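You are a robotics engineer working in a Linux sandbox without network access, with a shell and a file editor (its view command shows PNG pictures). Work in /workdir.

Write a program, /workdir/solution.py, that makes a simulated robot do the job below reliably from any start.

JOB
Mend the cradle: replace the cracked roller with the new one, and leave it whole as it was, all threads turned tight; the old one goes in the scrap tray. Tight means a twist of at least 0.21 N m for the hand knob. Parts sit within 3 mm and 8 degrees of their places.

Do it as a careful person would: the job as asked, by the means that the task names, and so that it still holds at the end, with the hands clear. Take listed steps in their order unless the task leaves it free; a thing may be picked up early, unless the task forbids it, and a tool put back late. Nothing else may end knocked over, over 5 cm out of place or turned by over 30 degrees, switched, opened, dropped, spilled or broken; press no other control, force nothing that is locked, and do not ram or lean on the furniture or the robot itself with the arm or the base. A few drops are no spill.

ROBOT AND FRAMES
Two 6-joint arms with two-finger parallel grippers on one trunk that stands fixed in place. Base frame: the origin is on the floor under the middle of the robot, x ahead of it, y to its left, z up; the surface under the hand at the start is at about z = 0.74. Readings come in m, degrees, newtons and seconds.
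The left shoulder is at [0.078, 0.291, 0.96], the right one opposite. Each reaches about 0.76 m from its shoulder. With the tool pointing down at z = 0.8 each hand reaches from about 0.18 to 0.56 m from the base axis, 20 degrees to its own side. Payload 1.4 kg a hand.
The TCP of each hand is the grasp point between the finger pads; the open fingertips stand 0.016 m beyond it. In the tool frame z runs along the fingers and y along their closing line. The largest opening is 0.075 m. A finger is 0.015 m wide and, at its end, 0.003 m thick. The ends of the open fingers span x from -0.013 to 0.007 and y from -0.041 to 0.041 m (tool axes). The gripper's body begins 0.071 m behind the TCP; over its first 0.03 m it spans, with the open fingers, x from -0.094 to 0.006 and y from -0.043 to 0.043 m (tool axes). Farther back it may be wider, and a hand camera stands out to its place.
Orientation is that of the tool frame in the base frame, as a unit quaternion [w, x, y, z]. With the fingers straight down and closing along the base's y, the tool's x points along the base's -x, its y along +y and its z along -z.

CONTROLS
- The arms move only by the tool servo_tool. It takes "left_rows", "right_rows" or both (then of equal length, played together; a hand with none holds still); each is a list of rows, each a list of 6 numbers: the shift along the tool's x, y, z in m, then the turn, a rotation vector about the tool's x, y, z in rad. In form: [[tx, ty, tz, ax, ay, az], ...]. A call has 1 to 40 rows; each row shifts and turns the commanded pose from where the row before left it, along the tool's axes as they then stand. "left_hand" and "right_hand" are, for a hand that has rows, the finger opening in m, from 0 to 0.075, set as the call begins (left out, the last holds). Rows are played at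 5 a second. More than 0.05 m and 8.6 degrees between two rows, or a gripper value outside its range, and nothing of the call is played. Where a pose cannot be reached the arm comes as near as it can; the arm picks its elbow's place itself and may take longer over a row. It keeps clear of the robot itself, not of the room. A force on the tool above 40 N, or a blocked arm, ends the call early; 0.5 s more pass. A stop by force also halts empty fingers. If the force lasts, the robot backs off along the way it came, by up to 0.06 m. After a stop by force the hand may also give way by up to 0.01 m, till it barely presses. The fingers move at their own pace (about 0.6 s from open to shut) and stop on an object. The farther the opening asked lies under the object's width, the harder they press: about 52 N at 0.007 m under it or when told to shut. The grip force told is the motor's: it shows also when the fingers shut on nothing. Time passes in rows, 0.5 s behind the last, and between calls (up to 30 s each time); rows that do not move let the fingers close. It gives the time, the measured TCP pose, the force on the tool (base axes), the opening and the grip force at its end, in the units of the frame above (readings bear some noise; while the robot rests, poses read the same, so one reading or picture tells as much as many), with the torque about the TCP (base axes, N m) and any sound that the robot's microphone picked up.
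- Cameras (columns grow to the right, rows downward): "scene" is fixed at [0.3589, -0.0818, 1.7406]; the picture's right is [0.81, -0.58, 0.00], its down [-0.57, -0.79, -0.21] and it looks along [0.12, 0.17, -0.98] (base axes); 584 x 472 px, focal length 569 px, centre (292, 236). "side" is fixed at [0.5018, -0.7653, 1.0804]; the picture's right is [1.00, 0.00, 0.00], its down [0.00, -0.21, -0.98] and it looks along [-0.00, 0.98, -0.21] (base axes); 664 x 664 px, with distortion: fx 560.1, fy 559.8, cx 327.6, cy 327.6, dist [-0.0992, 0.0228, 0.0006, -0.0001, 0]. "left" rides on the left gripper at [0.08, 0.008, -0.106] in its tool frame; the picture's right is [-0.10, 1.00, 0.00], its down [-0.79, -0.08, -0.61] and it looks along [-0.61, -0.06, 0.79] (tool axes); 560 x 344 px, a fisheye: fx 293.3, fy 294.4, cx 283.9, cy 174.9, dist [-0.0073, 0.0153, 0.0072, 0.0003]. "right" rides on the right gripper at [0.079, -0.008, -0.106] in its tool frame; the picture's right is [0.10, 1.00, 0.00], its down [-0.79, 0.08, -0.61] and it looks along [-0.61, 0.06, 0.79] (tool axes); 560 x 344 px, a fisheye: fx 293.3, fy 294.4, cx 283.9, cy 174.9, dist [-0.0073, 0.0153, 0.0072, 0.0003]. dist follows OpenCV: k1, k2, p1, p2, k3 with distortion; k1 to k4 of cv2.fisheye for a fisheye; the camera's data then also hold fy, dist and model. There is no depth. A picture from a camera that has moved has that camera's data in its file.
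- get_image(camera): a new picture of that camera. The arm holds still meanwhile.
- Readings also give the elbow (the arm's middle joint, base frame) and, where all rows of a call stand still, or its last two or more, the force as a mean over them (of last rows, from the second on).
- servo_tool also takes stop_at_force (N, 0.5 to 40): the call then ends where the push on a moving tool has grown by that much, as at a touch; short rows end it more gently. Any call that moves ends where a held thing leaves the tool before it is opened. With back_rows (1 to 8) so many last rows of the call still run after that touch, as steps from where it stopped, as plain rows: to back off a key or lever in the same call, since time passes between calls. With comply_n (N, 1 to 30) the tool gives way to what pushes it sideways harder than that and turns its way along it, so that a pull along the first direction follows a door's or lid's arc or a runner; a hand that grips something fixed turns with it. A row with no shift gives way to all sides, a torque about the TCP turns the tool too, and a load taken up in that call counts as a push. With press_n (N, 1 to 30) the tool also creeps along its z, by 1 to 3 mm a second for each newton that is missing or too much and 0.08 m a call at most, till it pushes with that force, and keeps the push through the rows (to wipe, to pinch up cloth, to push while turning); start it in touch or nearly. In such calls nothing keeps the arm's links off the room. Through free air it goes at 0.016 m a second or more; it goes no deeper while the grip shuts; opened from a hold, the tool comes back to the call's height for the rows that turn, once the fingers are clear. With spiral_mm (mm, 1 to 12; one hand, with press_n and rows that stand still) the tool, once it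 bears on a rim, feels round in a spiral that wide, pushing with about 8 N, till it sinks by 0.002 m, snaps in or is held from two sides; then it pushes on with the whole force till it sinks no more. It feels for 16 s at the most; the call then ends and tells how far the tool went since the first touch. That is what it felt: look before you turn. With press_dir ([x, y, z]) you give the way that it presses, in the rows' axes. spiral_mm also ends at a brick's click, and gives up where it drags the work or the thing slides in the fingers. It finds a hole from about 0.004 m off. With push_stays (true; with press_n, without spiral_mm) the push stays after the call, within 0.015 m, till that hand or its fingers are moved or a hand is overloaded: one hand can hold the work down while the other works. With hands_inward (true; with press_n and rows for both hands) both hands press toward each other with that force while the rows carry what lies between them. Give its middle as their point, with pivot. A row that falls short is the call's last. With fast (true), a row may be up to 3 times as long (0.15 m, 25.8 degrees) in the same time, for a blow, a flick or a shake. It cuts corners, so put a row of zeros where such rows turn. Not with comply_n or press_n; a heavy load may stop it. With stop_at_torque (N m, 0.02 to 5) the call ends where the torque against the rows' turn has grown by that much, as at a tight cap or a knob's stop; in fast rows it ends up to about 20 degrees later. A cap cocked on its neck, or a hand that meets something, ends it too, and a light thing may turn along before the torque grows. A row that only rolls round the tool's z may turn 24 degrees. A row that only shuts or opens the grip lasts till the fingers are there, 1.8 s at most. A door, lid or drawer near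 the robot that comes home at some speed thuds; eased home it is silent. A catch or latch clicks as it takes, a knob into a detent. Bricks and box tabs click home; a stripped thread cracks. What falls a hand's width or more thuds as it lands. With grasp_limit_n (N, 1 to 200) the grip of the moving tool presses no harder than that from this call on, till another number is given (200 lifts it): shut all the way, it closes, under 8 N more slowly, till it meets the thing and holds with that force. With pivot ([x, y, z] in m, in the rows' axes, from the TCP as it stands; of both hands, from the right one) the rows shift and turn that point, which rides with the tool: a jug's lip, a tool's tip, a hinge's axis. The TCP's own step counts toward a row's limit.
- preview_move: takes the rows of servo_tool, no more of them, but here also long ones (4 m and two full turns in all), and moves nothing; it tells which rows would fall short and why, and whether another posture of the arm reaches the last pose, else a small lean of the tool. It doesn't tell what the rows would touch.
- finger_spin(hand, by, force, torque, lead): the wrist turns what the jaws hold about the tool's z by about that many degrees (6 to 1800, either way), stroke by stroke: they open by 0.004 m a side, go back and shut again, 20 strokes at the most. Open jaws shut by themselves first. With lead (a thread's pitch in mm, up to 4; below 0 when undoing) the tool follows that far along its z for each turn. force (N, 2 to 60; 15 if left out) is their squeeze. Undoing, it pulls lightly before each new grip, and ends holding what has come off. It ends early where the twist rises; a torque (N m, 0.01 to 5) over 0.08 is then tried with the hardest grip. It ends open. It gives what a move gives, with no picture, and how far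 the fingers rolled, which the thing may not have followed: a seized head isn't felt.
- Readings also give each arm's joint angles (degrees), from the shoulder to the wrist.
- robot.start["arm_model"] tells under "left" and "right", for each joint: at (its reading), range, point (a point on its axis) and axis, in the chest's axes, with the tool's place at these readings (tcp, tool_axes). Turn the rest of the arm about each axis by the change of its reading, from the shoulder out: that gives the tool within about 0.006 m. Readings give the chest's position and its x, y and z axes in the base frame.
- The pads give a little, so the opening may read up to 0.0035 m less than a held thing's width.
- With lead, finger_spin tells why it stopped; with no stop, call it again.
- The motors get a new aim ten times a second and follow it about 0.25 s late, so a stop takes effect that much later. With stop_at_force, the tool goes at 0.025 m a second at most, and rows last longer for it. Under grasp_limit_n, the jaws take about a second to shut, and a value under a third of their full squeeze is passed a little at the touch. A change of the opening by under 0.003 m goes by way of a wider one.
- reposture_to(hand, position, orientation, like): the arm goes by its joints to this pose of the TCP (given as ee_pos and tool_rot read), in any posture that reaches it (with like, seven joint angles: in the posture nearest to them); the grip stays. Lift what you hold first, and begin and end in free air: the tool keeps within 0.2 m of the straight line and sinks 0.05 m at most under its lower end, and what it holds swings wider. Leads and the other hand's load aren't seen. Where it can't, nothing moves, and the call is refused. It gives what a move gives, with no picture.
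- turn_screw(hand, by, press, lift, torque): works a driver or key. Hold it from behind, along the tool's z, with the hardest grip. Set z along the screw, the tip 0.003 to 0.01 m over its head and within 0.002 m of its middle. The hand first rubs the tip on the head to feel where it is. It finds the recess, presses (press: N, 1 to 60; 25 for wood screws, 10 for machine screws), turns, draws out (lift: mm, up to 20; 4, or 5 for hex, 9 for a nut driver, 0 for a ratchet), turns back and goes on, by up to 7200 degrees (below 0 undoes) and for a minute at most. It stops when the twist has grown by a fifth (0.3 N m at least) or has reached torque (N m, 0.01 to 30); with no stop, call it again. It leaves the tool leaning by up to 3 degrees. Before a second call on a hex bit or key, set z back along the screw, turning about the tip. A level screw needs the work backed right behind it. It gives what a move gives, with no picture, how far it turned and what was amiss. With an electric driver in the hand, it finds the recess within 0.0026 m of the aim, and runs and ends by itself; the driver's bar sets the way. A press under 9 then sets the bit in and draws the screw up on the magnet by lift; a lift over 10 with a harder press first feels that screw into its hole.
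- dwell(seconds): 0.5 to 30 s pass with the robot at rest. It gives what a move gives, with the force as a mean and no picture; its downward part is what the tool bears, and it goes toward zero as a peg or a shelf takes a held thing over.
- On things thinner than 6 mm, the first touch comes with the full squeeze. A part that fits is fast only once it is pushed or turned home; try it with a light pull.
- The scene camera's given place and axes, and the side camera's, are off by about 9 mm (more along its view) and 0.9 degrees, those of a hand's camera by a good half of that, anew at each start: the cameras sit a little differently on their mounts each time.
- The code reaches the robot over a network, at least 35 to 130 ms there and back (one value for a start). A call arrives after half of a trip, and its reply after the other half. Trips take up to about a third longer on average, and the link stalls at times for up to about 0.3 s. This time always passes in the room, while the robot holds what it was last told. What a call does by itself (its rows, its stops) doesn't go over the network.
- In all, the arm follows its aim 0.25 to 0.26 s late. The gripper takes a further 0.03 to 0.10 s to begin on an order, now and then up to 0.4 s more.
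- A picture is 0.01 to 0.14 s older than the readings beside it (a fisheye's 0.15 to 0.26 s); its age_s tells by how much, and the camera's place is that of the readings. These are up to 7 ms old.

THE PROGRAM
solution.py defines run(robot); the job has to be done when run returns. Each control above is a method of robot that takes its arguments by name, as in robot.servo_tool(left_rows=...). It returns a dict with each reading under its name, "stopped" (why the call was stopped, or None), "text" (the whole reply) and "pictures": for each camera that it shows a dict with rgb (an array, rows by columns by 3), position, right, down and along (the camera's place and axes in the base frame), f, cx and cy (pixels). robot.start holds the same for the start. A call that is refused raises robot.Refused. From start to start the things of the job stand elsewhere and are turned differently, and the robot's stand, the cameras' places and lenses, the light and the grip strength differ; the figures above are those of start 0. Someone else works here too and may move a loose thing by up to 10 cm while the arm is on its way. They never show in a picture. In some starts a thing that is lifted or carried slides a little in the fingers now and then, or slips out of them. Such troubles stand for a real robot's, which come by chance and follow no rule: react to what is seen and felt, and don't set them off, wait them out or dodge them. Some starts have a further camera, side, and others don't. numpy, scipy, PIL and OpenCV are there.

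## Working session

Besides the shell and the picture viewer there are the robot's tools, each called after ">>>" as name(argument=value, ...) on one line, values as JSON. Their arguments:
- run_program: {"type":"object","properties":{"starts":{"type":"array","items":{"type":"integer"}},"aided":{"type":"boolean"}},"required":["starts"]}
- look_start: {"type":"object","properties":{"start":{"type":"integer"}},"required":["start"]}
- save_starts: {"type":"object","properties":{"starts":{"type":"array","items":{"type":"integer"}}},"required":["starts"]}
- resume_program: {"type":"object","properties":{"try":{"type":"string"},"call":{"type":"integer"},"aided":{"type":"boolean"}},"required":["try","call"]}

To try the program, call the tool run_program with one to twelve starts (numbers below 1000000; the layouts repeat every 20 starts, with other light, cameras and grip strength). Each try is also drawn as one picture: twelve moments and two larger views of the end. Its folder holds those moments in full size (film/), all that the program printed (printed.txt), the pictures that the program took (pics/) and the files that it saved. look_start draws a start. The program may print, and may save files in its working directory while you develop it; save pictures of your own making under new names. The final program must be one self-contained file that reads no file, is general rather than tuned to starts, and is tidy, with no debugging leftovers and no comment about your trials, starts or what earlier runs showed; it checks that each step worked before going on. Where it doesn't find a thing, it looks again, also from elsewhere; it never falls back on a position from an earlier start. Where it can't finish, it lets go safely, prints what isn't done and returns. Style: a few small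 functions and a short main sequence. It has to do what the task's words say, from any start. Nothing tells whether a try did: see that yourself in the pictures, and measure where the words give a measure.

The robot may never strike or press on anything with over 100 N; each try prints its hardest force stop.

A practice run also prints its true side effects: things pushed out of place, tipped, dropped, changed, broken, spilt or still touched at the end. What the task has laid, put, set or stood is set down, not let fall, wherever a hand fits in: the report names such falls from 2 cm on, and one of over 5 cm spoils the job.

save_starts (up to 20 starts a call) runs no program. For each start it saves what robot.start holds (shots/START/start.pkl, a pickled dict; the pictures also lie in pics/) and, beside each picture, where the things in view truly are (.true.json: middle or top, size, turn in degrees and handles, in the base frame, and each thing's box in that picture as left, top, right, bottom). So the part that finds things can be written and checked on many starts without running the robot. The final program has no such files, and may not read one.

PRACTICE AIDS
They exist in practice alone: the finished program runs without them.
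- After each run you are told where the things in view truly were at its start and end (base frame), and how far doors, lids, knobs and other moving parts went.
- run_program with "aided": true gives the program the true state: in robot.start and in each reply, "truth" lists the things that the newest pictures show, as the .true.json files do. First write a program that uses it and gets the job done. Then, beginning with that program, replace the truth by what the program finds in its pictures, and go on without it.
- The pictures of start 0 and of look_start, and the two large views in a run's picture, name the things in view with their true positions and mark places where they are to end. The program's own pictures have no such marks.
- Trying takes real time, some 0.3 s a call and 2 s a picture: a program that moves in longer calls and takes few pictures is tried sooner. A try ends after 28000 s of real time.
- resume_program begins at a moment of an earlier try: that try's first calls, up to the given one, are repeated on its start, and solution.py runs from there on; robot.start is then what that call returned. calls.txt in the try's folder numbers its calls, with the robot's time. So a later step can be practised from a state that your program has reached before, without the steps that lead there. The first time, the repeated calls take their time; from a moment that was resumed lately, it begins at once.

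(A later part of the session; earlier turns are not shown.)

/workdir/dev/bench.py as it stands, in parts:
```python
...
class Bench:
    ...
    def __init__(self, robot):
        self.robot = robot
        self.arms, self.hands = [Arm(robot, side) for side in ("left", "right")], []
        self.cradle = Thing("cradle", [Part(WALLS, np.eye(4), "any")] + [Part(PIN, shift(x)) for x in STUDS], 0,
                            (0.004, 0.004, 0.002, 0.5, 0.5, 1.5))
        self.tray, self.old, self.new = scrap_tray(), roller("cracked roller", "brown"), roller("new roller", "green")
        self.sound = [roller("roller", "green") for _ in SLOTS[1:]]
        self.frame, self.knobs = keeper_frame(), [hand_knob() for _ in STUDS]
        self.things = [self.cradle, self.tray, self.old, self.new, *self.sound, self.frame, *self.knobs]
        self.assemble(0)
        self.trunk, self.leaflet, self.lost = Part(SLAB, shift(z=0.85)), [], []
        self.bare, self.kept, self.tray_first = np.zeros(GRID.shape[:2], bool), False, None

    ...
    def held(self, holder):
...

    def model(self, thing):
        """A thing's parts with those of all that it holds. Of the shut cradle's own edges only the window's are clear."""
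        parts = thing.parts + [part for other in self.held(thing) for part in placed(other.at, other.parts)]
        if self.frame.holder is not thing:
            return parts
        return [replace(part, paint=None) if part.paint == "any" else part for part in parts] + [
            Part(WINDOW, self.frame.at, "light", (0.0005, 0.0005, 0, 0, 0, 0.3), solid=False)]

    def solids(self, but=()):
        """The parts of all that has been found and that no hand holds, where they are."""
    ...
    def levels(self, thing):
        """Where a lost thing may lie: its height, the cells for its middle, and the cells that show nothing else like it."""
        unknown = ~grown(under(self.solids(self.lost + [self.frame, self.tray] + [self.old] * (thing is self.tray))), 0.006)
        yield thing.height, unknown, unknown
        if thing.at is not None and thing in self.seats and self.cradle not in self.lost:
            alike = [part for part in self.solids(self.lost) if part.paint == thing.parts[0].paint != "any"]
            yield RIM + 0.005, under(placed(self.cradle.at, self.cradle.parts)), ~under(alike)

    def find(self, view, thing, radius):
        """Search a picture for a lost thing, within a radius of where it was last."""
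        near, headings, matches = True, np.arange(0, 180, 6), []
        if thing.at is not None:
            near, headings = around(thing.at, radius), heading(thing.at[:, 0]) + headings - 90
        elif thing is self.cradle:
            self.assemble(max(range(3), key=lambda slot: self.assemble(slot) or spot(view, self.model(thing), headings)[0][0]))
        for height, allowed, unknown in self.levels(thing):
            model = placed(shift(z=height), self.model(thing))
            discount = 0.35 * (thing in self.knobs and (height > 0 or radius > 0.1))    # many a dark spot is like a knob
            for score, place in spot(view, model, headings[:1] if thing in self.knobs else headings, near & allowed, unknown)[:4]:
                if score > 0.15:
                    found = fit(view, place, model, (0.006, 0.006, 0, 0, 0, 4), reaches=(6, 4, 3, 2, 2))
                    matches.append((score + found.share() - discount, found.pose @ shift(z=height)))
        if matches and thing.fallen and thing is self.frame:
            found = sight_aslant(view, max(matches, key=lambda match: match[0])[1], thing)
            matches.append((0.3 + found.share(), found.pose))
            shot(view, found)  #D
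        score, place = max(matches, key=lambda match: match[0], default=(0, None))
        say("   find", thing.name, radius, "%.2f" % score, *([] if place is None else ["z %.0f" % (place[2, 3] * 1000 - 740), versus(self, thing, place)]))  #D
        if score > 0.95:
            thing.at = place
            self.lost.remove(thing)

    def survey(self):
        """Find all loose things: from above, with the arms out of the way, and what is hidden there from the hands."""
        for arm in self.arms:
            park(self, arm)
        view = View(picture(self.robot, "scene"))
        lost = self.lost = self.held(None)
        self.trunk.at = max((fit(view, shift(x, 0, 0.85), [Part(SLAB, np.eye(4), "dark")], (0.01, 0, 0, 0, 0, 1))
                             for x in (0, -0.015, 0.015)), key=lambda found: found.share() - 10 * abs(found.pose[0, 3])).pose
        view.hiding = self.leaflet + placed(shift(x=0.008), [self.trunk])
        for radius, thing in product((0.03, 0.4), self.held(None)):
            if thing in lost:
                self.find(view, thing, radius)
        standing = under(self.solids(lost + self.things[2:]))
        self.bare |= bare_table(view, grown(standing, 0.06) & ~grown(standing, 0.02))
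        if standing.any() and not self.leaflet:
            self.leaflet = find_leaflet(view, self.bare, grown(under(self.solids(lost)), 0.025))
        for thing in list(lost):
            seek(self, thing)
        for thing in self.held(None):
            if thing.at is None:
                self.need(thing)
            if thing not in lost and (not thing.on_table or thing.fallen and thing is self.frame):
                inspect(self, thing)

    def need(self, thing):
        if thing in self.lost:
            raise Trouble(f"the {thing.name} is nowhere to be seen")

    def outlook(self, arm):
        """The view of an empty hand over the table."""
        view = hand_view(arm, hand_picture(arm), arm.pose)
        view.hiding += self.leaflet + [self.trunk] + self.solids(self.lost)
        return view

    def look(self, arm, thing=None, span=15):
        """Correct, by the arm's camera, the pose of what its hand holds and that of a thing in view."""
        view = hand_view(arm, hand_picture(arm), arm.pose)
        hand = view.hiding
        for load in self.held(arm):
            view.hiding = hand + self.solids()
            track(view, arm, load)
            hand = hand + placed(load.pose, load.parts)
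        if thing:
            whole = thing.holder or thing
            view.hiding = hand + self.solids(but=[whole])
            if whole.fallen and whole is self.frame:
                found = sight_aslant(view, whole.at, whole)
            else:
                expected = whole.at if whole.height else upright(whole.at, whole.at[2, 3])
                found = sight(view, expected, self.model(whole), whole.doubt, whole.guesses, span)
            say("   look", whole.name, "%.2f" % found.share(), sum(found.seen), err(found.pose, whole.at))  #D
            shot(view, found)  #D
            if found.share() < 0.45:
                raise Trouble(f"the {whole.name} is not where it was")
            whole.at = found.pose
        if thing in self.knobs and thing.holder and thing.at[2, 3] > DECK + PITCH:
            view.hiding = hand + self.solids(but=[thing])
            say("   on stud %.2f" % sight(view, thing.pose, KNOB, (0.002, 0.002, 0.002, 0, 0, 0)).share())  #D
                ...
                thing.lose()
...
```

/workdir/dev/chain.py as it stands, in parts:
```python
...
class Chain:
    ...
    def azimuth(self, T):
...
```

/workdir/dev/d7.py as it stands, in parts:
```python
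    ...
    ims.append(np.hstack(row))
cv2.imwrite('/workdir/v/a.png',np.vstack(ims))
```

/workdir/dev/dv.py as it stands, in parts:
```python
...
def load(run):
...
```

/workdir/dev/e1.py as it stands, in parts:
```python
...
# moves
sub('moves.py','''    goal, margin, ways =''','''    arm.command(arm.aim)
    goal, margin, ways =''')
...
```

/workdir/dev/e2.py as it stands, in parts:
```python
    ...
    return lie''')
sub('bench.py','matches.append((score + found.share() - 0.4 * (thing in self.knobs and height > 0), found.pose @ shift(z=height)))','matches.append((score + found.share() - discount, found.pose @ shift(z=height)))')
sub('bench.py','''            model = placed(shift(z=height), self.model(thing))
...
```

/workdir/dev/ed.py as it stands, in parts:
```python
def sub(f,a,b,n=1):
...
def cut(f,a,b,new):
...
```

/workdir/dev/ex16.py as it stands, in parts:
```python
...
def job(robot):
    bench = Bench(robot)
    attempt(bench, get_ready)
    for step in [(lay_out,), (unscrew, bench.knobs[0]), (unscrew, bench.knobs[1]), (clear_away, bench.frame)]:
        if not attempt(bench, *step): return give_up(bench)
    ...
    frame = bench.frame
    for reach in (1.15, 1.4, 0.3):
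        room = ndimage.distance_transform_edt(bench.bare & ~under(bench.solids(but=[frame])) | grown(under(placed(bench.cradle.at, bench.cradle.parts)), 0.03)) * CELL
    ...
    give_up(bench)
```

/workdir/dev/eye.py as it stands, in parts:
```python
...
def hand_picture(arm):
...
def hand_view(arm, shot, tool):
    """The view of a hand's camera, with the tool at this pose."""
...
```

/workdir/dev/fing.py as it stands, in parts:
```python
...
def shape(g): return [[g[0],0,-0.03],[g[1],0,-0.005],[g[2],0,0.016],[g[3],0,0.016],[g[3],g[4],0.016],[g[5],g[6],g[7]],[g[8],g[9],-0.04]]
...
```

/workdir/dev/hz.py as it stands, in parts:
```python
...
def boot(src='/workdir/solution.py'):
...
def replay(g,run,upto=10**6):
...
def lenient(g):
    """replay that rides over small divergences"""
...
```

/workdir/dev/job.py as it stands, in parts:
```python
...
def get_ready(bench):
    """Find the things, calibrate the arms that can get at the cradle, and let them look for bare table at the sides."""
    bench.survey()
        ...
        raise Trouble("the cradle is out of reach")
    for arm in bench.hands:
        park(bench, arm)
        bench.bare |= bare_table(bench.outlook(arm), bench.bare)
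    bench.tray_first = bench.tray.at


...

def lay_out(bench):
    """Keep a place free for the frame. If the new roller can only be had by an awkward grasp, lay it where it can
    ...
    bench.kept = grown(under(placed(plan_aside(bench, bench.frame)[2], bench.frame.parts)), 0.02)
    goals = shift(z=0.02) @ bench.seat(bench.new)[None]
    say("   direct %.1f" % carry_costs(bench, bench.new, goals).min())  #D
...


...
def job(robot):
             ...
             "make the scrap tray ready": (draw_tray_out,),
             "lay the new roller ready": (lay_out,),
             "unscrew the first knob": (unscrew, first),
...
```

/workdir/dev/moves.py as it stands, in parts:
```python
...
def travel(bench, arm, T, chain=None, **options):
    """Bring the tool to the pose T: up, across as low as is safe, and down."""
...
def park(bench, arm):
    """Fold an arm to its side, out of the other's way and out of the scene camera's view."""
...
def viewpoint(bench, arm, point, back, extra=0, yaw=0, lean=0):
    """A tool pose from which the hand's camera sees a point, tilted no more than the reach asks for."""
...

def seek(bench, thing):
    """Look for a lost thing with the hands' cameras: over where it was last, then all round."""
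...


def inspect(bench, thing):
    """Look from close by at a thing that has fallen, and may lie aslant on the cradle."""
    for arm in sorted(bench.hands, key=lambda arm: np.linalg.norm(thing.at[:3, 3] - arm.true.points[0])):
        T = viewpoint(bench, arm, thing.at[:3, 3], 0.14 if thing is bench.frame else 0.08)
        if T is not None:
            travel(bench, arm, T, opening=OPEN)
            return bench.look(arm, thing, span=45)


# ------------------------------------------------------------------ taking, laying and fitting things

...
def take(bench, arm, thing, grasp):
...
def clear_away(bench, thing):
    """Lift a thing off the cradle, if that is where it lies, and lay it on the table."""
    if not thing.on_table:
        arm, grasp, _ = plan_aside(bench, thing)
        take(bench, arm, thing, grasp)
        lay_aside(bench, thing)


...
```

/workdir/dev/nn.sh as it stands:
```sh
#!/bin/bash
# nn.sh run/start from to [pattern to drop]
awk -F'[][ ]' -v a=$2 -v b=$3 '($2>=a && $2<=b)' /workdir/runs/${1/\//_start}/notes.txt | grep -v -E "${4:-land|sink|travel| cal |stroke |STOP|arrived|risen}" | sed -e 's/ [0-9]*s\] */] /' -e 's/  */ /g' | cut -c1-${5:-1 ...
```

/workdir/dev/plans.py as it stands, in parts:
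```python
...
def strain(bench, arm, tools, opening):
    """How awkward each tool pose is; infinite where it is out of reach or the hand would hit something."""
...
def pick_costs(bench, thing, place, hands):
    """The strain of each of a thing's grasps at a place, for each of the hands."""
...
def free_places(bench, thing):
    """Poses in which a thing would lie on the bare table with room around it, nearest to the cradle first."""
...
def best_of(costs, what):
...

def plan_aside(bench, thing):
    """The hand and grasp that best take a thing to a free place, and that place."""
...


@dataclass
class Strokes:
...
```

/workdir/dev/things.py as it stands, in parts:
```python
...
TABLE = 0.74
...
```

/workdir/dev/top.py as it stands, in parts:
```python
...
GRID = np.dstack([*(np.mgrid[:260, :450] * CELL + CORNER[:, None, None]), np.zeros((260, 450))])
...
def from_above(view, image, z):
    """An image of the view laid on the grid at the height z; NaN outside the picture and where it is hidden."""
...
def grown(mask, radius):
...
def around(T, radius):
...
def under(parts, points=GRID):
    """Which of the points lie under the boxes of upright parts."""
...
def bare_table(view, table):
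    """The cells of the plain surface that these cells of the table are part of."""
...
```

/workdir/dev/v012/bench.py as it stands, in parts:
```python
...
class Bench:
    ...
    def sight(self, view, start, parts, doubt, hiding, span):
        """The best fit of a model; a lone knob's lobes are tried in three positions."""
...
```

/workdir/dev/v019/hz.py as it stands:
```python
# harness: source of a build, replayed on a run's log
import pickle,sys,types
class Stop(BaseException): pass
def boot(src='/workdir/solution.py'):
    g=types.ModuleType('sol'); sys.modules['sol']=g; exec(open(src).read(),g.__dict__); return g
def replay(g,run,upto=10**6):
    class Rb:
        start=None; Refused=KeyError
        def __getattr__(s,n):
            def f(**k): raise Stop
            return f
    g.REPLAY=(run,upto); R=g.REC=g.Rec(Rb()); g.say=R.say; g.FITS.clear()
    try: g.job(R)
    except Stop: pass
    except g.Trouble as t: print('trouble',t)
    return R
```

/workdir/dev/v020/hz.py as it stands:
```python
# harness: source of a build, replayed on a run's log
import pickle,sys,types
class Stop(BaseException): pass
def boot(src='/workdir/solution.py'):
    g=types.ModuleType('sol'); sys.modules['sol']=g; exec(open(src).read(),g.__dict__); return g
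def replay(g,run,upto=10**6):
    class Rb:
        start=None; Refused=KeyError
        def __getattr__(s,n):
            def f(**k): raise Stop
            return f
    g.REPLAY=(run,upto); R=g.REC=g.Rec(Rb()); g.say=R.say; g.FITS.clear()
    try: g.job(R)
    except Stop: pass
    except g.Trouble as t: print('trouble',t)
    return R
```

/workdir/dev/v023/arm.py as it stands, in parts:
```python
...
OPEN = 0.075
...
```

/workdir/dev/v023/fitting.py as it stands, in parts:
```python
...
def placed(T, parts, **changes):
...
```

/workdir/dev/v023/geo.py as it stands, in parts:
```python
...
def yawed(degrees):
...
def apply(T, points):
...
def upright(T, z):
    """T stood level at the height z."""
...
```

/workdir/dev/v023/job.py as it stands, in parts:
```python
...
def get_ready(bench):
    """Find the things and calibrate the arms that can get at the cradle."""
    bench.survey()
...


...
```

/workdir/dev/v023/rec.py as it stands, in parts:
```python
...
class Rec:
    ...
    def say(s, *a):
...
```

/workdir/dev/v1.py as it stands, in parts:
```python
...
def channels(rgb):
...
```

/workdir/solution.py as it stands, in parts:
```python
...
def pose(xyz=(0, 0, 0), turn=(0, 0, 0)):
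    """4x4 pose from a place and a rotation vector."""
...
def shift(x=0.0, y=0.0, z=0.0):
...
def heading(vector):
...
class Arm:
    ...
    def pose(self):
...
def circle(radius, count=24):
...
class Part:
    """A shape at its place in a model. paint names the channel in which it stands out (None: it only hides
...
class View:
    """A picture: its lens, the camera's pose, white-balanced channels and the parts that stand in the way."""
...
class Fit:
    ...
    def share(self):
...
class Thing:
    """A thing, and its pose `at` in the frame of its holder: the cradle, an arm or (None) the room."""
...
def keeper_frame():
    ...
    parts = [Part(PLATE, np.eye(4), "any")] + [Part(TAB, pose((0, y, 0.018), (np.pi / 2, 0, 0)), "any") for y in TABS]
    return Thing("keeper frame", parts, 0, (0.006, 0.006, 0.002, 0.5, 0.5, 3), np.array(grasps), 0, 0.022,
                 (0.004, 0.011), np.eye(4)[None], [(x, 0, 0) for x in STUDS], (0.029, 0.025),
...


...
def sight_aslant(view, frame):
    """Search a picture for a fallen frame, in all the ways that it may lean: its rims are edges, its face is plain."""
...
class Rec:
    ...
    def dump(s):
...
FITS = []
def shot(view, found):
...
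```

```bash
cd /workdir/dev; cat > d8.py <<'E'
from hz import *
import numpy as np,os,time,cv2,pickle
os.chdir('/tmp'); out=[]
for run,calls in (('22',(516,522,531,562)),('46',(458,464,486)),('215',(436,442)),('37',(496,503,569,574,638,643))):
    g=boot(f'/workdir/runs/026_start{run}/solution.py'); lenient(g); sa=g.sight_aslant; drops=[]
    lose=g.Thing.lose
    def l(s): lose(s); drops.append(s.at.copy())
    g.Thing.lose=l; done=set()
    def spy(view,expected,frame):
        n=g.REC.n
        if n in calls and n not in done:
            done.add(n); t=[t for t in g.REC.truth if t['name']=='keeper frame']
            hid=[(type(p.shape).__name__,dict(p.shape.__dict__),p.at) for p in view.hiding]
            out.append((run,n,{**view.__dict__,'hiding':hid},drops[-1],t))
        return sa(view,expected,frame)
    g.sight_aslant=spy
    try: replay(g,f'026_start{run}',max(calls)+1)
    except Exception as e: print(run,repr(e)[:80])
pickle.dump(out,open('/workdir/dev/asl.pkl','wb')); print([(o[0],o[1]) for o in out])
E
timeout 570 python d8.py 2>&1 | grep -v ^Trouble; cat > d9.py <<'E'
from hz import *
import numpy as np,os,time,cv2,pickle
g=boot(); ims=[]
for run,n,vd,at,t in pickle.load(open('/workdir/dev/asl.pkl','rb')):
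    v=g.View.__new__(g.View); v.__dict__=dict(vd); H=[]
    for name,d,T in vd['hiding']:
        s=getattr(g,name).__new__(getattr(g,name)); s.__dict__=d; H.append(g.Part(s,T))
    v.hiding=H if v.fisheye is None else H[:3]
    f=g.keeper_frame(); f.at=at; t0=time.time(); F=g.sight_aslant(v,f); c=(F.pose@g.shift(z=.015))[:3,3]
    print(run,n,'%.0fs share %.2f seen %d'%(time.time()-t0,F.share(),sum(F.seen)),'tilt %.0f'%np.degrees(np.arccos(F.pose[2,2])),*[((np.array(x['centre'])-c)*1000).round().tolist()+[x['tilt'],round((x['yaw']-g.heading(F.pose[:,1])+180)%180-90)] for x in t],flush=True)
    g.FITS.clear(); g.REC=type('R',(),{'n':0}); g.shot(v,F); im=(v.rgb*170).clip(0,255).astype(np.uint8)[...,::-1].copy()
    for u in g.FITS[0][1]: cv2.circle(im,tuple(u.round().astype(int)),1,(0,0,255),-1)
    s=220/im.shape[0]; im=cv2.resize(im,None,fx=s,fy=s,interpolation=cv2.INTER_AREA); o=np.zeros((220,358,3),np.uint8); o[:,:im.shape[1]]=im[:220,:358]; ims.append(cv2.putText(o,f'{run}:{n}',(3,14),0,.5,(255,0,0),2))
while len(ims)%4: ims.append(ims[0]*0)
cv2.imwrite('/workdir/v/a.png',np.vstack([np.hstack(ims[i:i+4]) for i in range(0,len(ims),4)]))
E
python d9.py
```

```text
[('22', 516), ('46', 458), ('46', 464), ('215', 436), ('215', 442)]
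22 516 2s share 0.74 seen 486 tilt 15 [-5.0, -2.0, 11.0, 17, 1]
46 458 2s share 0.85 seen 523 tilt 27 [11.0, -4.0, -10.0, 27, 0]
46 464 2s share 0.67 seen 403 tilt 2 [-134.0, -45.0, 32.0, 27, 0]
215 436 2s share 0.93 seen 508 tilt 7 [9.0, -7.0, -15.0, 8, 0]
215 442 2s share 0.88 seen 315 tilt 8 [10.0, -15.0, 1.0, 8, 0]
```

View /workdir/v/a.png

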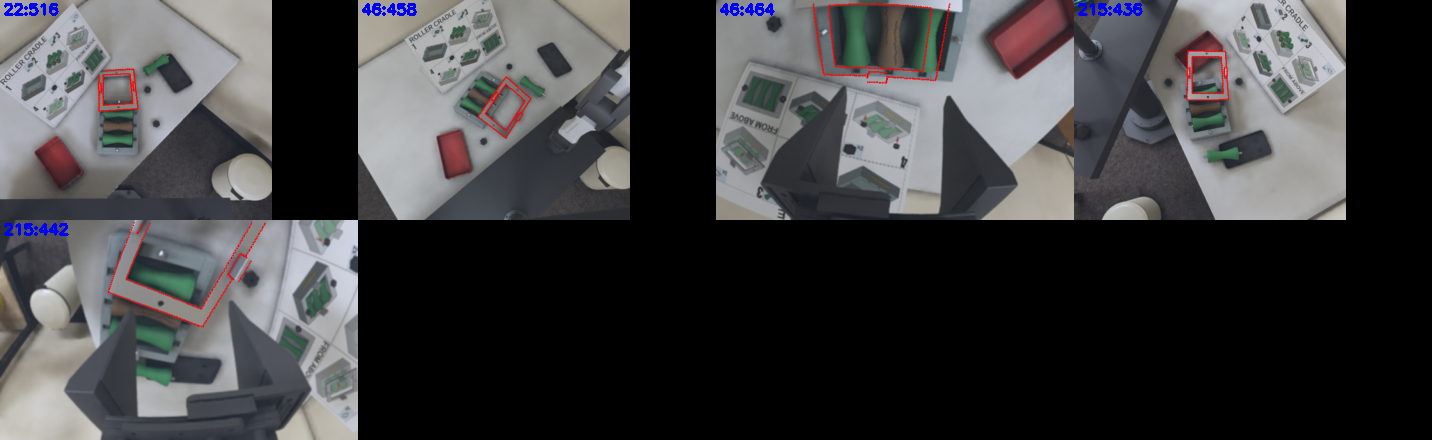

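```bash
cd /workdir/dev; python - <<'E'
from ed import *
cut('moves.py',"def seek(","def inspect(",'''def all_round(bench, near):
    """Places on the table round each hand, as (arm, pose), nearest to a pose first."""
    return sorted(((arm, shift(*arm.true.points[0, :2], TABLE) @ yawed(angle) @ shift(reach))
                   for arm in bench.hands or bench.arms for reach in (0.4, 0.6) for angle in (0, -35, 35, -70, 70)),
                  key=lambda place: np.linalg.norm((place[1] - near)[:2, 3]))


def outlook(bench, arm, place):
    """The view of a place on the table from an empty hand high over it; None if the hand cannot get there."""
    T = viewpoint(bench, arm, apply(shift(*place[:2, 3], TABLE) @ yawed(arm.true.azimuth(place)), [-0.05, 0, 0]), 0.2)
    if T is not None:
        travel(bench, arm, T, opening=OPEN)
        view = hand_view(arm, hand_picture(arm), arm.pose)
        view.hiding += bench.leaflet + [bench.trunk] + bench.solids(bench.lost)
        return view


def seek(bench, thing):
    """Look for a lost thing with the hands' cameras: over where it was last, then all round."""
    last = shift(0.45) if thing.at is None else thing.at
    for arm, place in [(arm, last) for arm in bench.nearest(last)] + all_round(bench, last):
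        if thing in bench.lost and (view := outlook(bench, arm, place)):
            bench.find(view, thing, 0.4)


''')
cut('moves.py',"def inspect(","# ----",'''def inspect(bench, thing):
    """Look from close by at a thing that has fallen onto the cradle, where it may lie aslant."""
    for arm in bench.nearest(thing.at):
        T = viewpoint(bench, arm, thing.at[:3, 3], 0.08)
        if T is not None:
            travel(bench, arm, T, opening=OPEN)
            return bench.look(arm, thing, span=45)


''')
sub('bench.py',"    def model(self, thing):",'''    def nearest(self, place):
        return sorted(self.hands, key=lambda arm: np.linalg.norm(place[:3, 3] - arm.true.points[0]))

    def model(self, thing):''')
cut('bench.py',"    def outlook(self, arm):","    def look(","")
cut('bench.py',"        if matches and thing.fallen","        score, place = max(matches",'''        if thing is self.frame and thing.fallen and radius > 0.1:
            found = sight_aslant(view, thing)
            matches.append((2 * found.share() - 0.45, found.pose))
            shot(view, found)  #D
''')
cut('bench.py',"            if whole.fallen and whole is self.frame:","            say(\"   look\"",'''            expected = whole.at if whole in self.seats else upright(whole.at, whole.at[2, 3])
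            found = sight(view, expected, self.model(whole), whole.doubt, whole.guesses, span)
''')
cut('bench.py',"        for thing in list(lost):","    def need(",'''        self.unseen = grown(np.isnan(from_above(view, view.channels["light"], TABLE)), 0.025)
        if self.frame.fallen and self.frame not in lost:    # how it leans shows only from close by
            lost.append(self.frame)
        for thing in self.held(None):
            seek(self, thing)
            if thing.at is None:
                self.need(thing)
            if thing not in lost + [self.frame] and not thing.on_table:
                inspect(self, thing)

''')
sub('bench.py',"self.bare, self.kept, self.tray_first = np.zeros(GRID.shape[:2], bool), False, None","self.bare, self.unseen, self.kept, self.tray_first = np.zeros(GRID.shape[:2], bool), None, False, None")
sub('job.py','''"""Find the things, calibrate the arms that can get at the cradle, and let them look for bare table at the sides."""''','''"""Find the things and calibrate the arms that can get at the cradle."""''')
sub('job.py',"""    for arm in bench.hands:
        park(bench, arm)
        bench.bare |= bare_table(bench.outlook(arm), bench.bare)
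""","")
cut('plans.py',"def plan_aside(","@dataclass",'''def aside_costs(bench, thing):
    """For each hand, grasp and free place, what it takes to lay a thing there; and those places."""
    picks, (places, costs) = pick_costs(bench, thing, thing.pose, bench.hands), free_places(bench, thing)
    ways = np.full((*picks.shape, len(places)), np.inf)
    for hand, grasp in zip(*np.unravel_index(np.argsort(picks, axis=None)[:48], picks.shape)):
        worth = picks[hand, grasp] + costs < ways.min(initial=np.inf)
        ways[hand, grasp, worth] = picks[hand, grasp] + costs[worth] + strain(
            bench, bench.hands[hand], places[worth] @ thing.grasps[grasp], thing.opening)
    return ways, places


''')
sub('moves.py',"""        arm, grasp, _ = plan_aside(bench, thing)
        take(bench, arm, thing, grasp)
""","""        hand, grasp, _ = best_of(aside_costs(bench, thing)[0], f"put the {thing.name} aside")
        take(bench, bench.hands[hand], thing, thing.grasps[grasp])
""")
cut('job.py',"def lay_out(","    goals = shift(z=0.02)",'''def keep_room(bench):
    """Keep a place free for the frame. If the scene camera shows no good one, the hands look where it does not see."""
    ways, places = aside_costs(bench, bench.frame)
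    for arm, place in all_round(bench, bench.cradle.at):
        worth = bench.unseen[around(place, 0.15)].mean() > 0.3 and bench.bare[around(place, 0.2)].sum() > 300
        if ways.min(initial=np.inf) > 4 and worth and (view := outlook(bench, arm, place)):
            bench.bare |= bare_table(view, bench.bare) & bench.unseen & around(place, 0.3)
            ways, places = aside_costs(bench, bench.frame)
    bench.kept = grown(under(placed(places[best_of(ways, "put the keeper frame aside")[2]], bench.frame.parts)), 0.02)


def lay_out(bench):
    """If the new roller can only be had by an awkward grasp, lay it where it can be taken well."""
    clear_away(bench, bench.new)
''')
sub('job.py','''             "lay the new roller ready"''','''             "find room for the frame": (keep_room,),
             "lay the new roller ready"''')
sub('ex16.py',"[(lay_out,),","[(keep_room,), (lay_out,),")
sub('ex16.py',"(1.15, 1.4, 0.3)","(0.3, 1.2, 0.1, 1.4)")
E
./build.sh head geo chain arm shapes fitting things top eye bench plans moves knobs job ex16 rec; ./nn.sh 026/215 462 472 'land|sink|STOP|arrived|risen|sync' 120;  ./nn.sh 026/37 638 716 'land|sink|STOP|arrived|risen|sync|travel|find (cr|sc|new|hand)' 120 | head -14
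```

```text
[462] find cradle 0.03 1.23 z 0 | truth-me [ 8. -10.] yaw 0 foot 0.740 tilt 0
[462] find scrap tray 0.03 1.17 z -0 
[462] find new roller 0.03 1.84 z 24 | truth-me [ 8. -9.] yaw -0 foot 0.741 tilt 1
[462] find keeper frame 0.03 1.07 z 66 | truth-me [-0. 20.] yaw 0 foot 0.773 tilt 8
[462] find hand knob 0.03 0.88 z -0 | truth-me [6. 5.] yaw 22 foot 0.740 tilt 0
[462] find hand knob 0.03 1.68 z -0 | truth-me [ 9. -14.] yaw 67 foot 0.740 tilt 0
[462] find hand knob 0.4 0.99 z 57 | truth-me [70. 73.] yaw 68 foot 0.740 tilt 0
[463] travel left [957.97 0. 29.48] [397.4 59.82 945.97]
[467] look keeper frame 0.62 340 [ -1.28 5.75 -12.25 -1.09 -0.49 -0.12]
[468] travel left [890. 0. 30.] [452.72 40.95 890. ]
[472] look hand knob 0.41 66 [-5.47 2.35 -0.03 -0. -0. 0. ]
[472] TROUBLE the hand knob is not where it was
[638] find keeper frame 0.03 1.11 z 33 | truth-me [-22. 14.] yaw -3 foot 0.740 tilt 20
[643] look keeper frame 0.67 298 [ 0.36 -1.09 12.62 3.34 4.23 3.36]
[643] plan put the keeper frame aside 4.2
[643] take keeper frame left [ 3.17 -74. 29.91] tool z [ 0.44 -0.04 -0.9 ] | truth-me [-22. 15.] yaw -5 foot 0.740 tilt 
[651] look keeper frame 0.61 163 [ 6.04 -1.28 -31.71 -4.72 22.55 -5.45]
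[652] TROUBLE something is in the way of the left hand
[652] STEP again
[659] find keeper frame 0.03 1.07 z 31 | truth-me [-20. 15.] yaw -3 foot 0.740 tilt 20
[664] look keeper frame 0.66 289 [-3.04 -2.66 19.42 3.93 -2.35 2.03]
[668] find keeper frame 0.03 1.29 z 29 | truth-me [ 1. -3.] yaw -4 foot 0.740 tilt 20
[673] look keeper frame 0.91 304 [-4.69 -2.44 16.38 0.48 -0.74 -0.15]
[673] plan put the keeper frame aside 3.8
[673] take keeper frame left [ 1. -74. 30.5] tool z [ 0.34 0.09 -0.94] | truth-me [ 6. -0.] yaw -4 foot 0.740 tilt 20
[682] look keeper frame 0.81 329 [ 2.24 0.41 0.38 -0.31 0.02 0.1 ]
```

```bash
cd /workdir/dev; python - <<'E'
from ed import *
sub('bench.py',"if thing.at is not None and thing in self.seats and self.cradle not in self.lost:","if thing.fallen and self.cradle not in self.lost:")
sub('moves.py',"""            return bench.look(arm, thing, span=45)
""","""            with suppress(Trouble):
                return bench.look(arm, thing, span=45)
    bench.lost.append(thing)
    seek(bench, thing)
""")
E
./build.sh head geo chain arm shapes fitting things top eye bench plans moves knobs job ex16 rec
```

```text
(no output)
```

>>> run_program(starts=[242,202,216,215,37,46], aided=true)

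```text
start 242: the program ran to its end; ended at 1804 s after 921 calls; force stops 0; side effects: none; picture: runs/027_start242/film.png
truly, at the start (base frame, m): roller cradle middle [0.443, -0.042, 0.775], turned -1.0 degrees; roller middle [0.387, -0.041, 0.782], turned -1.0 degrees; roller middle [0.742, -0.207, 0.767], turned -145.0 degrees; roller middle [0.499, -0.043, 0.782], turned -1.0 degrees; keeper frame middle [0.443, -0.042, 0.807], turned -1.0 degrees; hand knob middle [0.341, -0.04, 0.806], turned -1.0 degrees; hand knob middle [0.545, -0.044, 0.806], turned -1.0 degrees; cracked roller middle [0.443, -0.042, 0.782], turned -1.0 degrees; turn scrap top [0.301, 0.195, 0.744], turned -51.0 degrees; scrap tray middle [0.301, 0.195, 0.757], turned -51.0 degrees; spares tray middle [0.711, -0.287, 0.746], turned -60.0 degrees
truly, at the end (base frame, m): roller cradle middle [0.443, -0.042, 0.775], turned -1.0 degrees; roller middle [0.388, -0.041, 0.782], turned -1.0 degrees; roller middle [0.742, -0.207, 0.767], turned -145.0 degrees; roller middle [0.5, -0.044, 0.782], turned -1.0 degrees; keeper frame middle [0.458, 0.534, 0.755], turned -135.0 degrees; hand knob middle [0.26, -0.005, 0.748], turned -23.0 degrees; hand knob middle [0.578, -0.2, 0.748], turned -78.0 degrees; cracked roller middle [0.444, -0.042, 0.782], turned -1.0 degrees; turn scrap top [0.301, 0.195, 0.744], turned -51.0 degrees

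start 202: the program ran to its end; ended at 1652 s after 824 calls; force stops 0; side effects: none; picture: runs/027_start202/film.png
truly, at the start (base frame, m): roller cradle middle [0.443, -0.042, 0.775], turned -1.0 degrees; roller middle [0.387, -0.041, 0.782], turned -1.0 degrees; roller middle [0.742, -0.207, 0.767], turned -145.0 degrees; roller middle [0.499, -0.043, 0.782], turned -1.0 degrees; keeper frame middle [0.443, -0.042, 0.807], turned -1.0 degrees; hand knob middle [0.341, -0.04, 0.806], turned -1.0 degrees; hand knob middle [0.545, -0.044, 0.806], turned -1.0 degrees; cracked roller middle [0.443, -0.042, 0.782], turned -1.0 degrees; turn scrap top [0.301, 0.195, 0.744], turned -51.0 degrees; scrap tray middle [0.301, 0.195, 0.757], turned -51.0 degrees; roller leaflet middle [0.674, 0.199, 0.873], turned -34.0 degrees
truly, at the end (base frame, m): roller cradle middle [0.443, -0.042, 0.775], turned -1.0 degrees; roller middle [0.387, -0.041, 0.782], turned -1.0 degrees; roller middle [0.742, -0.207, 0.767], turned -145.0 degrees; roller middle [0.5, -0.043, 0.782], turned -1.0 degrees; keeper frame middle [0.444, 0.518, 0.755], turned 45.0 degrees; hand knob middle [0.44, -0.195, 0.748], turned 157.0 degrees; hand knob middle [0.543, -0.194, 0.748], turned -50.0 degrees; cracked roller middle [0.444, -0.042, 0.782], turned -1.0 degrees; turn scrap top [0.301, 0.195, 0.744], turned -51.0 degrees
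Trouble: the keeper frame is not where it was

start 216: the program ran to its end; ended at 916 s after 525 calls; force stops 0; side effects: none; picture: runs/027_start216/film.png
truly, at the start (base frame, m): roller cradle middle [0.433, -0.389, 0.775], turned -145.0 degrees; roller middle [0.479, -0.357, 0.782], turned -145.0 degrees; roller middle [0.486, -0.611, 0.764], turned -82.0 degrees; roller middle [0.387, -0.421, 0.782], turned -145.0 degrees; keeper frame middle [0.433, -0.389, 0.807], turned -145.0 degrees; hand knob middle [0.517, -0.331, 0.806], turned -145.0 degrees; hand knob middle [0.349, -0.447, 0.806], turned -145.0 degrees; cracked roller middle [0.433, -0.389, 0.782], turned -145.0 degrees; turn scrap top [0.43, -0.109, 0.744], turned -111.0 degrees; scrap tray middle [0.43, -0.109, 0.757], turned -111.0 degrees; roller leaflet middle [0.703, -0.501, 0.873], turned -86.0 degrees; spares tray middle [0.461, -0.791, 0.746], turned -90.0 degrees
truly, at the end (base frame, m): roller cradle middle [0.433, -0.389, 0.775], turned -145.0 degrees; roller middle [0.48, -0.357, 0.782], turned -145.0 degrees; roller middle [0.486, -0.611, 0.764], turned -82.0 degrees; roller middle [0.388, -0.42, 0.782], turned -145.0 degrees; keeper frame middle [0.522, 0.058, 0.755], turned -106.0 degrees; hand knob middle [0.411, -0.259, 0.748], turned -46.0 degrees; hand knob middle [0.291, -0.527, 0.748], turned -173.0 degrees; cracked roller middle [0.434, -0.388, 0.782], turned -145.0 degrees; turn scrap top [0.428, -0.105, 0.744], turned -107.0 degrees
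Trouble: something is in the way under the keeper frame
Trouble: something is in the way under the keeper frame

start 215: the program ran to its end; ended at 2200 s after 1180 calls; force stops 0; side effects: none; picture: runs/027_start215/film.png
truly, at the start (base frame, m): roller cradle middle [0.438, -0.057, 0.775], turned -60.0 degrees; roller middle [0.41, -0.008, 0.782], turned -60.0 degrees; roller middle [0.56, -0.209, 0.767], turned -65.0 degrees; roller middle [0.466, -0.106, 0.782], turned -60.0 degrees; keeper frame middle [0.438, -0.057, 0.807], turned -60.0 degrees; hand knob middle [0.388, 0.032, 0.806], turned -60.0 degrees; hand knob middle [0.488, -0.146, 0.806], turned -60.0 degrees; cracked roller middle [0.438, -0.057, 0.782], turned -60.0 degrees; turn scrap top [0.331, 0.179, 0.744], turned -31.0 degrees; scrap tray middle [0.331, 0.179, 0.757], turned -31.0 degrees; spares tray middle [0.636, -0.158, 0.746], turned -52.0 degrees; roller leaflet middle [0.642, 0.236, 0.873], turned -39.0 degrees
truly, at the end (base frame, m): roller cradle middle [0.438, -0.057, 0.775], turned -60.0 degrees; roller middle [0.411, -0.009, 0.782], turned -60.0 degrees; roller middle [0.56, -0.209, 0.767], turned -65.0 degrees; roller middle [0.465, -0.106, 0.782], turned -60.0 degrees; keeper frame middle [0.399, 0.606, 0.755], turned 45.0 degrees; hand knob middle [0.371, 0.384, 0.748], turned -53.0 degrees; hand knob middle [0.254, 0.007, 0.748], turned 82.0 degrees; cracked roller middle [0.439, -0.057, 0.782], turned -60.0 degrees; turn scrap top [0.331, 0.179, 0.744], turned -31.0 degrees
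Trouble: the left arm stopped in row 2 (left hand): the held thing left the tool; the commanded pose is now the measured one

start 37: the program ran to its end; ended at 1765 s after 893 calls; force stops 0; side effects: none; picture: runs/027_start37/film.png
truly, at the start (base frame, m): roller cradle middle [0.491, -0.075, 0.775], turned -39.0 degrees; roller middle [0.448, -0.039, 0.782], turned -39.0 degrees; roller middle [0.611, -0.22, 0.764], turned -51.0 degrees; roller middle [0.534, -0.111, 0.782], turned -39.0 degrees; keeper frame middle [0.491, -0.075, 0.807], turned -39.0 degrees; hand knob middle [0.412, -0.01, 0.806], turned -39.0 degrees; hand knob middle [0.57, -0.14, 0.806], turned -39.0 degrees; cracked roller middle [0.491, -0.075, 0.782], turned -39.0 degrees; turn scrap top [0.193, 0.196, 0.744], turned -74.0 degrees; scrap tray middle [0.193, 0.196, 0.757], turned -74.0 degrees; spares tray middle [0.693, -0.252, 0.746], turned -57.0 degrees; roller leaflet middle [0.664, 0.197, 0.873], turned -44.0 degrees
truly, at the end (base frame, m): roller cradle middle [0.491, -0.075, 0.775], turned -40.0 degrees; roller middle [0.449, -0.039, 0.782], turned -40.0 degrees; roller middle [0.611, -0.22, 0.764], turned -51.0 degrees; roller middle [0.534, -0.111, 0.782], turned -40.0 degrees; keeper frame middle [0.357, 0.46, 0.755], turned -45.0 degrees; hand knob middle [0.315, -0.002, 0.748], turned 113.0 degrees; hand knob middle [0.375, 0.06, 0.748], turned -3.0 degrees; cracked roller middle [0.492, -0.076, 0.782], turned -40.0 degrees; turn scrap top [0.193, 0.196, 0.744], turned -74.0 degrees; scrap tray middle [0.193, 0.196, 0.757], turned -74.0 degrees

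start 46: the program ran to its end; ended at 1179 s after 689 calls; force stops 0; side effects: none; picture: runs/027_start46/film.png
truly, at the start (base frame, m): roller cradle middle [0.428, -0.221, 0.775], turned -72.0 degrees; roller middle [0.41, -0.168, 0.782], turned -72.0 degrees; roller middle [0.329, -0.448, 0.764], turned 102.0 degrees; roller middle [0.445, -0.274, 0.782], turned -72.0 degrees; keeper frame middle [0.428, -0.221, 0.807], turned -72.0 degrees; hand knob middle [0.396, -0.124, 0.806], turned -72.0 degrees; hand knob middle [0.459, -0.318, 0.806], turned -72.0 degrees; cracked roller middle [0.428, -0.221, 0.782], turned -72.0 degrees; turn scrap top [0.307, 0.029, 0.744], turned -112.0 degrees; scrap tray middle [0.307, 0.029, 0.757], turned -112.0 degrees; spares tray middle [0.376, -0.648, 0.746], turned -103.0 degrees; roller leaflet middle [0.683, -0.301, 0.873], turned -87.0 degrees
truly, at the end (base frame, m): roller cradle middle [0.428, -0.221, 0.775], turned -72.0 degrees; roller middle [0.41, -0.167, 0.782], turned -72.0 degrees; roller middle [0.329, -0.448, 0.764], turned 102.0 degrees; roller middle [0.445, -0.274, 0.782], turned -72.0 degrees; keeper frame middle [0.348, 0.219, 0.755], turned 165.0 degrees; hand knob middle [0.271, -0.103, 0.748], turned 96.0 degrees; hand knob middle [0.488, -0.442, 0.748], turned 23.0 degrees; cracked roller middle [0.428, -0.221, 0.782], turned -72.0 degrees; turn scrap top [0.307, 0.029, 0.744], turned -112.0 degrees; spares tray middle [0.376, -0.648, 0.746], turned -103.0 degrees
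```

```bash
cd /workdir/dev; python ev.py 027 6
```

```text
37 [891 1759s  | sweeps 0 sets 0 spirals 0 hovers 0
46 [686 1169s  | sweeps 0 sets 0 spirals 0 hovers 0
202 [822 1646s Trouble: the keeper frame is not where it was | sweeps 0 sets 0 spirals 0 hovers 0
       [747 the keeper frame is not where it was
215 [1178 2195s Trouble: the left arm stopped in row 2 (left hand): the held thing lef | sweeps 0 sets 0 spirals 0 hovers 0
       [501 the left arm stopped in row 2 (left hand): the held thing left the too
216 [523 907s Trouble: something is in the way under the keeper frame | sweeps 0 sets 0 spirals 0 hovers 0
       [498 something is in the way under the keeper frame
       [508 something is in the way under the keeper frame
242 [921 1804s  | sweeps 0 sets 0 spirals 0 hovers 0
```

```bash
cd /workdir/dev; ./nn.sh 027/216 470 525 'land|STOP|arrived|risen|sync|find (cr|sc|new|hand)' 125 | head -32; echo; grep -c "travel" /workdir/runs/027_start215/notes.txt; grep -E "find hand knob|dropped" /workdir/runs/027_start215/notes.txt | sed -e 's/ [0-9]*s\] */] /' -e 's/  */ /g' -e 's/find hand knob//' -e 's/truth-me//' | cut -c1-48 | tr '\n' ';' | cut -c1-1500
```

```text
[470] travel right [841.21 0. 30. ] [ 351.98 -191.35 817.21]
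[474] look keeper frame 0.88 311 [-0.59 1.77 -2.51 0.48 -0.05 -0.01]
[479] look keeper frame 0.89 306 [-0.95 -0.84 0.24 0.18 -0.01 0.18]
[482] width 0.0077 | truth-me [15. 10.] yaw -1 foot 0.740 tilt 28
[489] hand keeper frame 0.87 252 [ 1.44 -0.53 -0.65 0.06 0.16 -0.04]
[489] lifted | truth-me [15. 10.] yaw -0 foot 0.774 tilt 28
[489] plan put the keeper frame aside 4.7
[490] travel right [847.86 0. 30. ] [427.18 76.19 799.86]
[498] sink [0.34 0.29]
[498] TROUBLE something is in the way under the keeper frame
[498] STEP again
[500] plan put the keeper frame aside 3.1
[501] travel right [835.8 0. 30. ] [427.18 76.19 799.86]
[508] sink [0.23 0.33]
[508] TROUBLE something is in the way under the keeper frame
[510] plan put the keeper frame aside 3.0
[511] travel right [843.08 0. 30. ] [427.18 76.19 799.86]
[517] sink [0.24 0.22]
[519] sink [0.46 0.36]
[523] travel right [821.27 0. 30. ] [ 98.2 -516.76 1020. ]

155
[458] dropped -0.0012097408250378683 -0.024 -0.7;[463]  0.03 0.98 z -0 |  [ 9. -9.] yaw -68 foot ;[463]  0.03 1.75 z -0 |  [ 13. -21.] yaw -22 foo;[509]  0.03 0.89 z 0 |  [-5. -6.] yaw 22 foot 0.;[509]  0.03 1.74 z 0 |  [ 13. -21.] yaw 67 foot ;[509]  0.4 0.92 z 0 |  [-35. 162.] yaw 67 foot 0;[520]  0.4 0.47 z 0 |  [-74. 217.] yaw 22 foot 0;[529]  0.4 1.22 z 0 |  [12. -8.] yaw 67 foot 0.7;[533]  0.03 1.74 z 0 |  [ 13. -21.] yaw -22 foot;[533]  0.03 0.00;[533]  0.4 0.92 z -0 |  [-34. 157.] yaw -22 foot;[545]  0.4 0.68 z 0 |  [-57. -15.] yaw -68 foot ;[555]  0.4 0.71 z 0 |  [ -86. -187.] yaw -22 foo;[564]  0.4 0.54 z 0 |  [ 37. -281.] yaw -23 foot;[569]  0.4 1.00 z 0 |  [-61. -13.] yaw -68 foot ;[596] dropped 0.1368 -0.026474319625808092 22.12;[600]  0.03 1.75 z 0 |  [ 13. -21.] yaw 68 foot ;[600]  0.03 0.00;[600]  0.4 0.70 z 0 |  [-334. 235.] yaw 22 foot ;[610]  0.4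 0.52 z 0 |  [37. 69.] yaw 22 foot 0.7;[620]  0.4 0.24 z 0 |  [ -6. -73.] yaw 22 foot 0;[629]  0.4 0.45 z 0 |  [-78. 214.] yaw 22 foot 0;[637]  0.4 0.85 z 0 |  [-328. 230.] yaw 22 foot ;[642]  0.4 0.58 z 0 |  [-339. 224.] yaw 22 foot ;[650]  0.4 0.77 z 0 |  [-136. 232.] yaw 23 foot ;[655]  0.4 0.37 z -0 |  [-257. -12.] yaw 22 foot;[663]  0.4 0.70 z 0 |  [-326. 237.] yaw 22 foot ;[669]  0.4 0.58 z 0 |  [-332. 236.] yaw 23 foot ;[678]  0.4 0.41 z 0 |  [-53. 165.] yaw 67 foot 0;[687]  0.4 0.69 z -0 |  [-319. 243.] yaw 23 foot;[696]  0.4 0.00;[703]  0.4 0.00;[711]  0.4 0.00;[716]  0.4 0.00;[724]  0.4 0.00;[733]  0.4 0.0
```

```bash
cd /workdir/dev; ./nn.sh 027/216 490 499 'xxx' 125; python d4.py 027/216 right 490 499 | cut -c1-140; python - <<'E'
import pickle
L=pickle.load(open('/workdir/runs/027_start216/log.pkl','rb'))
for n in (489,498):
    m=n
    while 'truth' not in L[m][2]: m-=1
    print(n,m,[(t['name'],t['centre'],t['yaw'],t['tilt'],t['foot_top_z']) for t in L[m][2]['truth'] if t['name'] in('keeper frame','scrap tray')])
E
python - <<'E'
import cv2,glob,numpy as np,pickle
fs=sorted(glob.glob('/workdir/runs/027_start216/film/*'))
L=pickle.load(open('/workdir/runs/027_start215/log.pkl','rb'))
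def pic(n):
    while not L[n][2].get('pictures'): n-=1
    return cv2.imdecode(list(L[n][2]['pictures'].values())[0]['rgb'],1)[...,::-1]
ims=[cv2.imread(fs[-1]),pic(509),pic(569)]
ims=[cv2.resize(i,None,fx=360/i.shape[0],fy=360/i.shape[0]) for i in ims]
cv2.imwrite('/workdir/v/a.png',np.hstack(ims))
E
```

```text
[490] travel right [847.86 0. 30. ] [427.18 76.19 799.86]
[492] arrived [-7.17 -2.95 -5.31 -2.23 0.26 0.75]
[496] land [-0.18 -1.84 4.43 -0.89 -0.55 0.77] q3 55
[498] sink [0.34 0.29]
[498] TROUBLE something is in the way under the keeper frame
[498] STEP again
490 repos 0 [ 30.  28. 121.  15. 127.   9.] [ 29.8  26.9 120.7  15.5 123.4   9.2] [ 400. -204.  801.] [ 0. -1. -2.]  
491 servo 27  [ 43.6  61.7  54.1  46.7  80.7 -27.2] [442.  74. 791.] [ 0. -0. -2.]  right joints allow a turn about the tool's z of: [150.0,
492 repos 0 [ 44.  62.  54.  44.  81. -28.] [ 43.6  61.7  54.3  46.4  80.7 -27.2] [442.  74. 790.] [ 0.  0. -2.]  
493 dwell 0  [ 43.6  61.7  54.3  46.3  80.7 -27.2] [442.  74. 790.] [ 1.  0. -2.]  
494 dwell 0  [ 43.6  61.7  54.3  46.3  80.7 -27.2] [442.  74. 789.] [ 0.  1. -2.]  
495 dwell 0  [ 43.6  61.8  54.4  46.3  80.7 -27.2] [442.  74. 789.] [ 0.  1. -2.]  
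496 servo 7  [ 43.3  62.3  55.4  43.3  80.4 -27.5] [448.  76. 781.] [1. 0. 7.]  right joints allow a turn about the tool's z of: [150.0, -90
497 servo 2  [ 43.3  62.4  55.4  43.3  80.5 -27.5] [448.  76. 781.] [ 0. -1.  8.]  right joints allow a turn about the tool's z of: [150.0, 
498 servo 2  [ 43.3  62.4  55.4  43.2  80.5 -27.4] [448.  76. 780.] [ 1. -1.  9.]  right joints allow a turn about the tool's z of: [150.0, 
489 489 [('keeper frame', [0.416, -0.276, 0.824], -168.0, 28, [0.774, 0.875]), ('scrap tray', [0.429, -0.103, 0.757], -108.0, 0, [0.74, 0.775])]
498 498 [('keeper frame', [0.524, 0.058, 0.755], -105.0, 0, [0.74, 0.77]), ('scrap tray', [0.429, -0.103, 0.757], -108.0, 0, [0.74, 0.775])]
```

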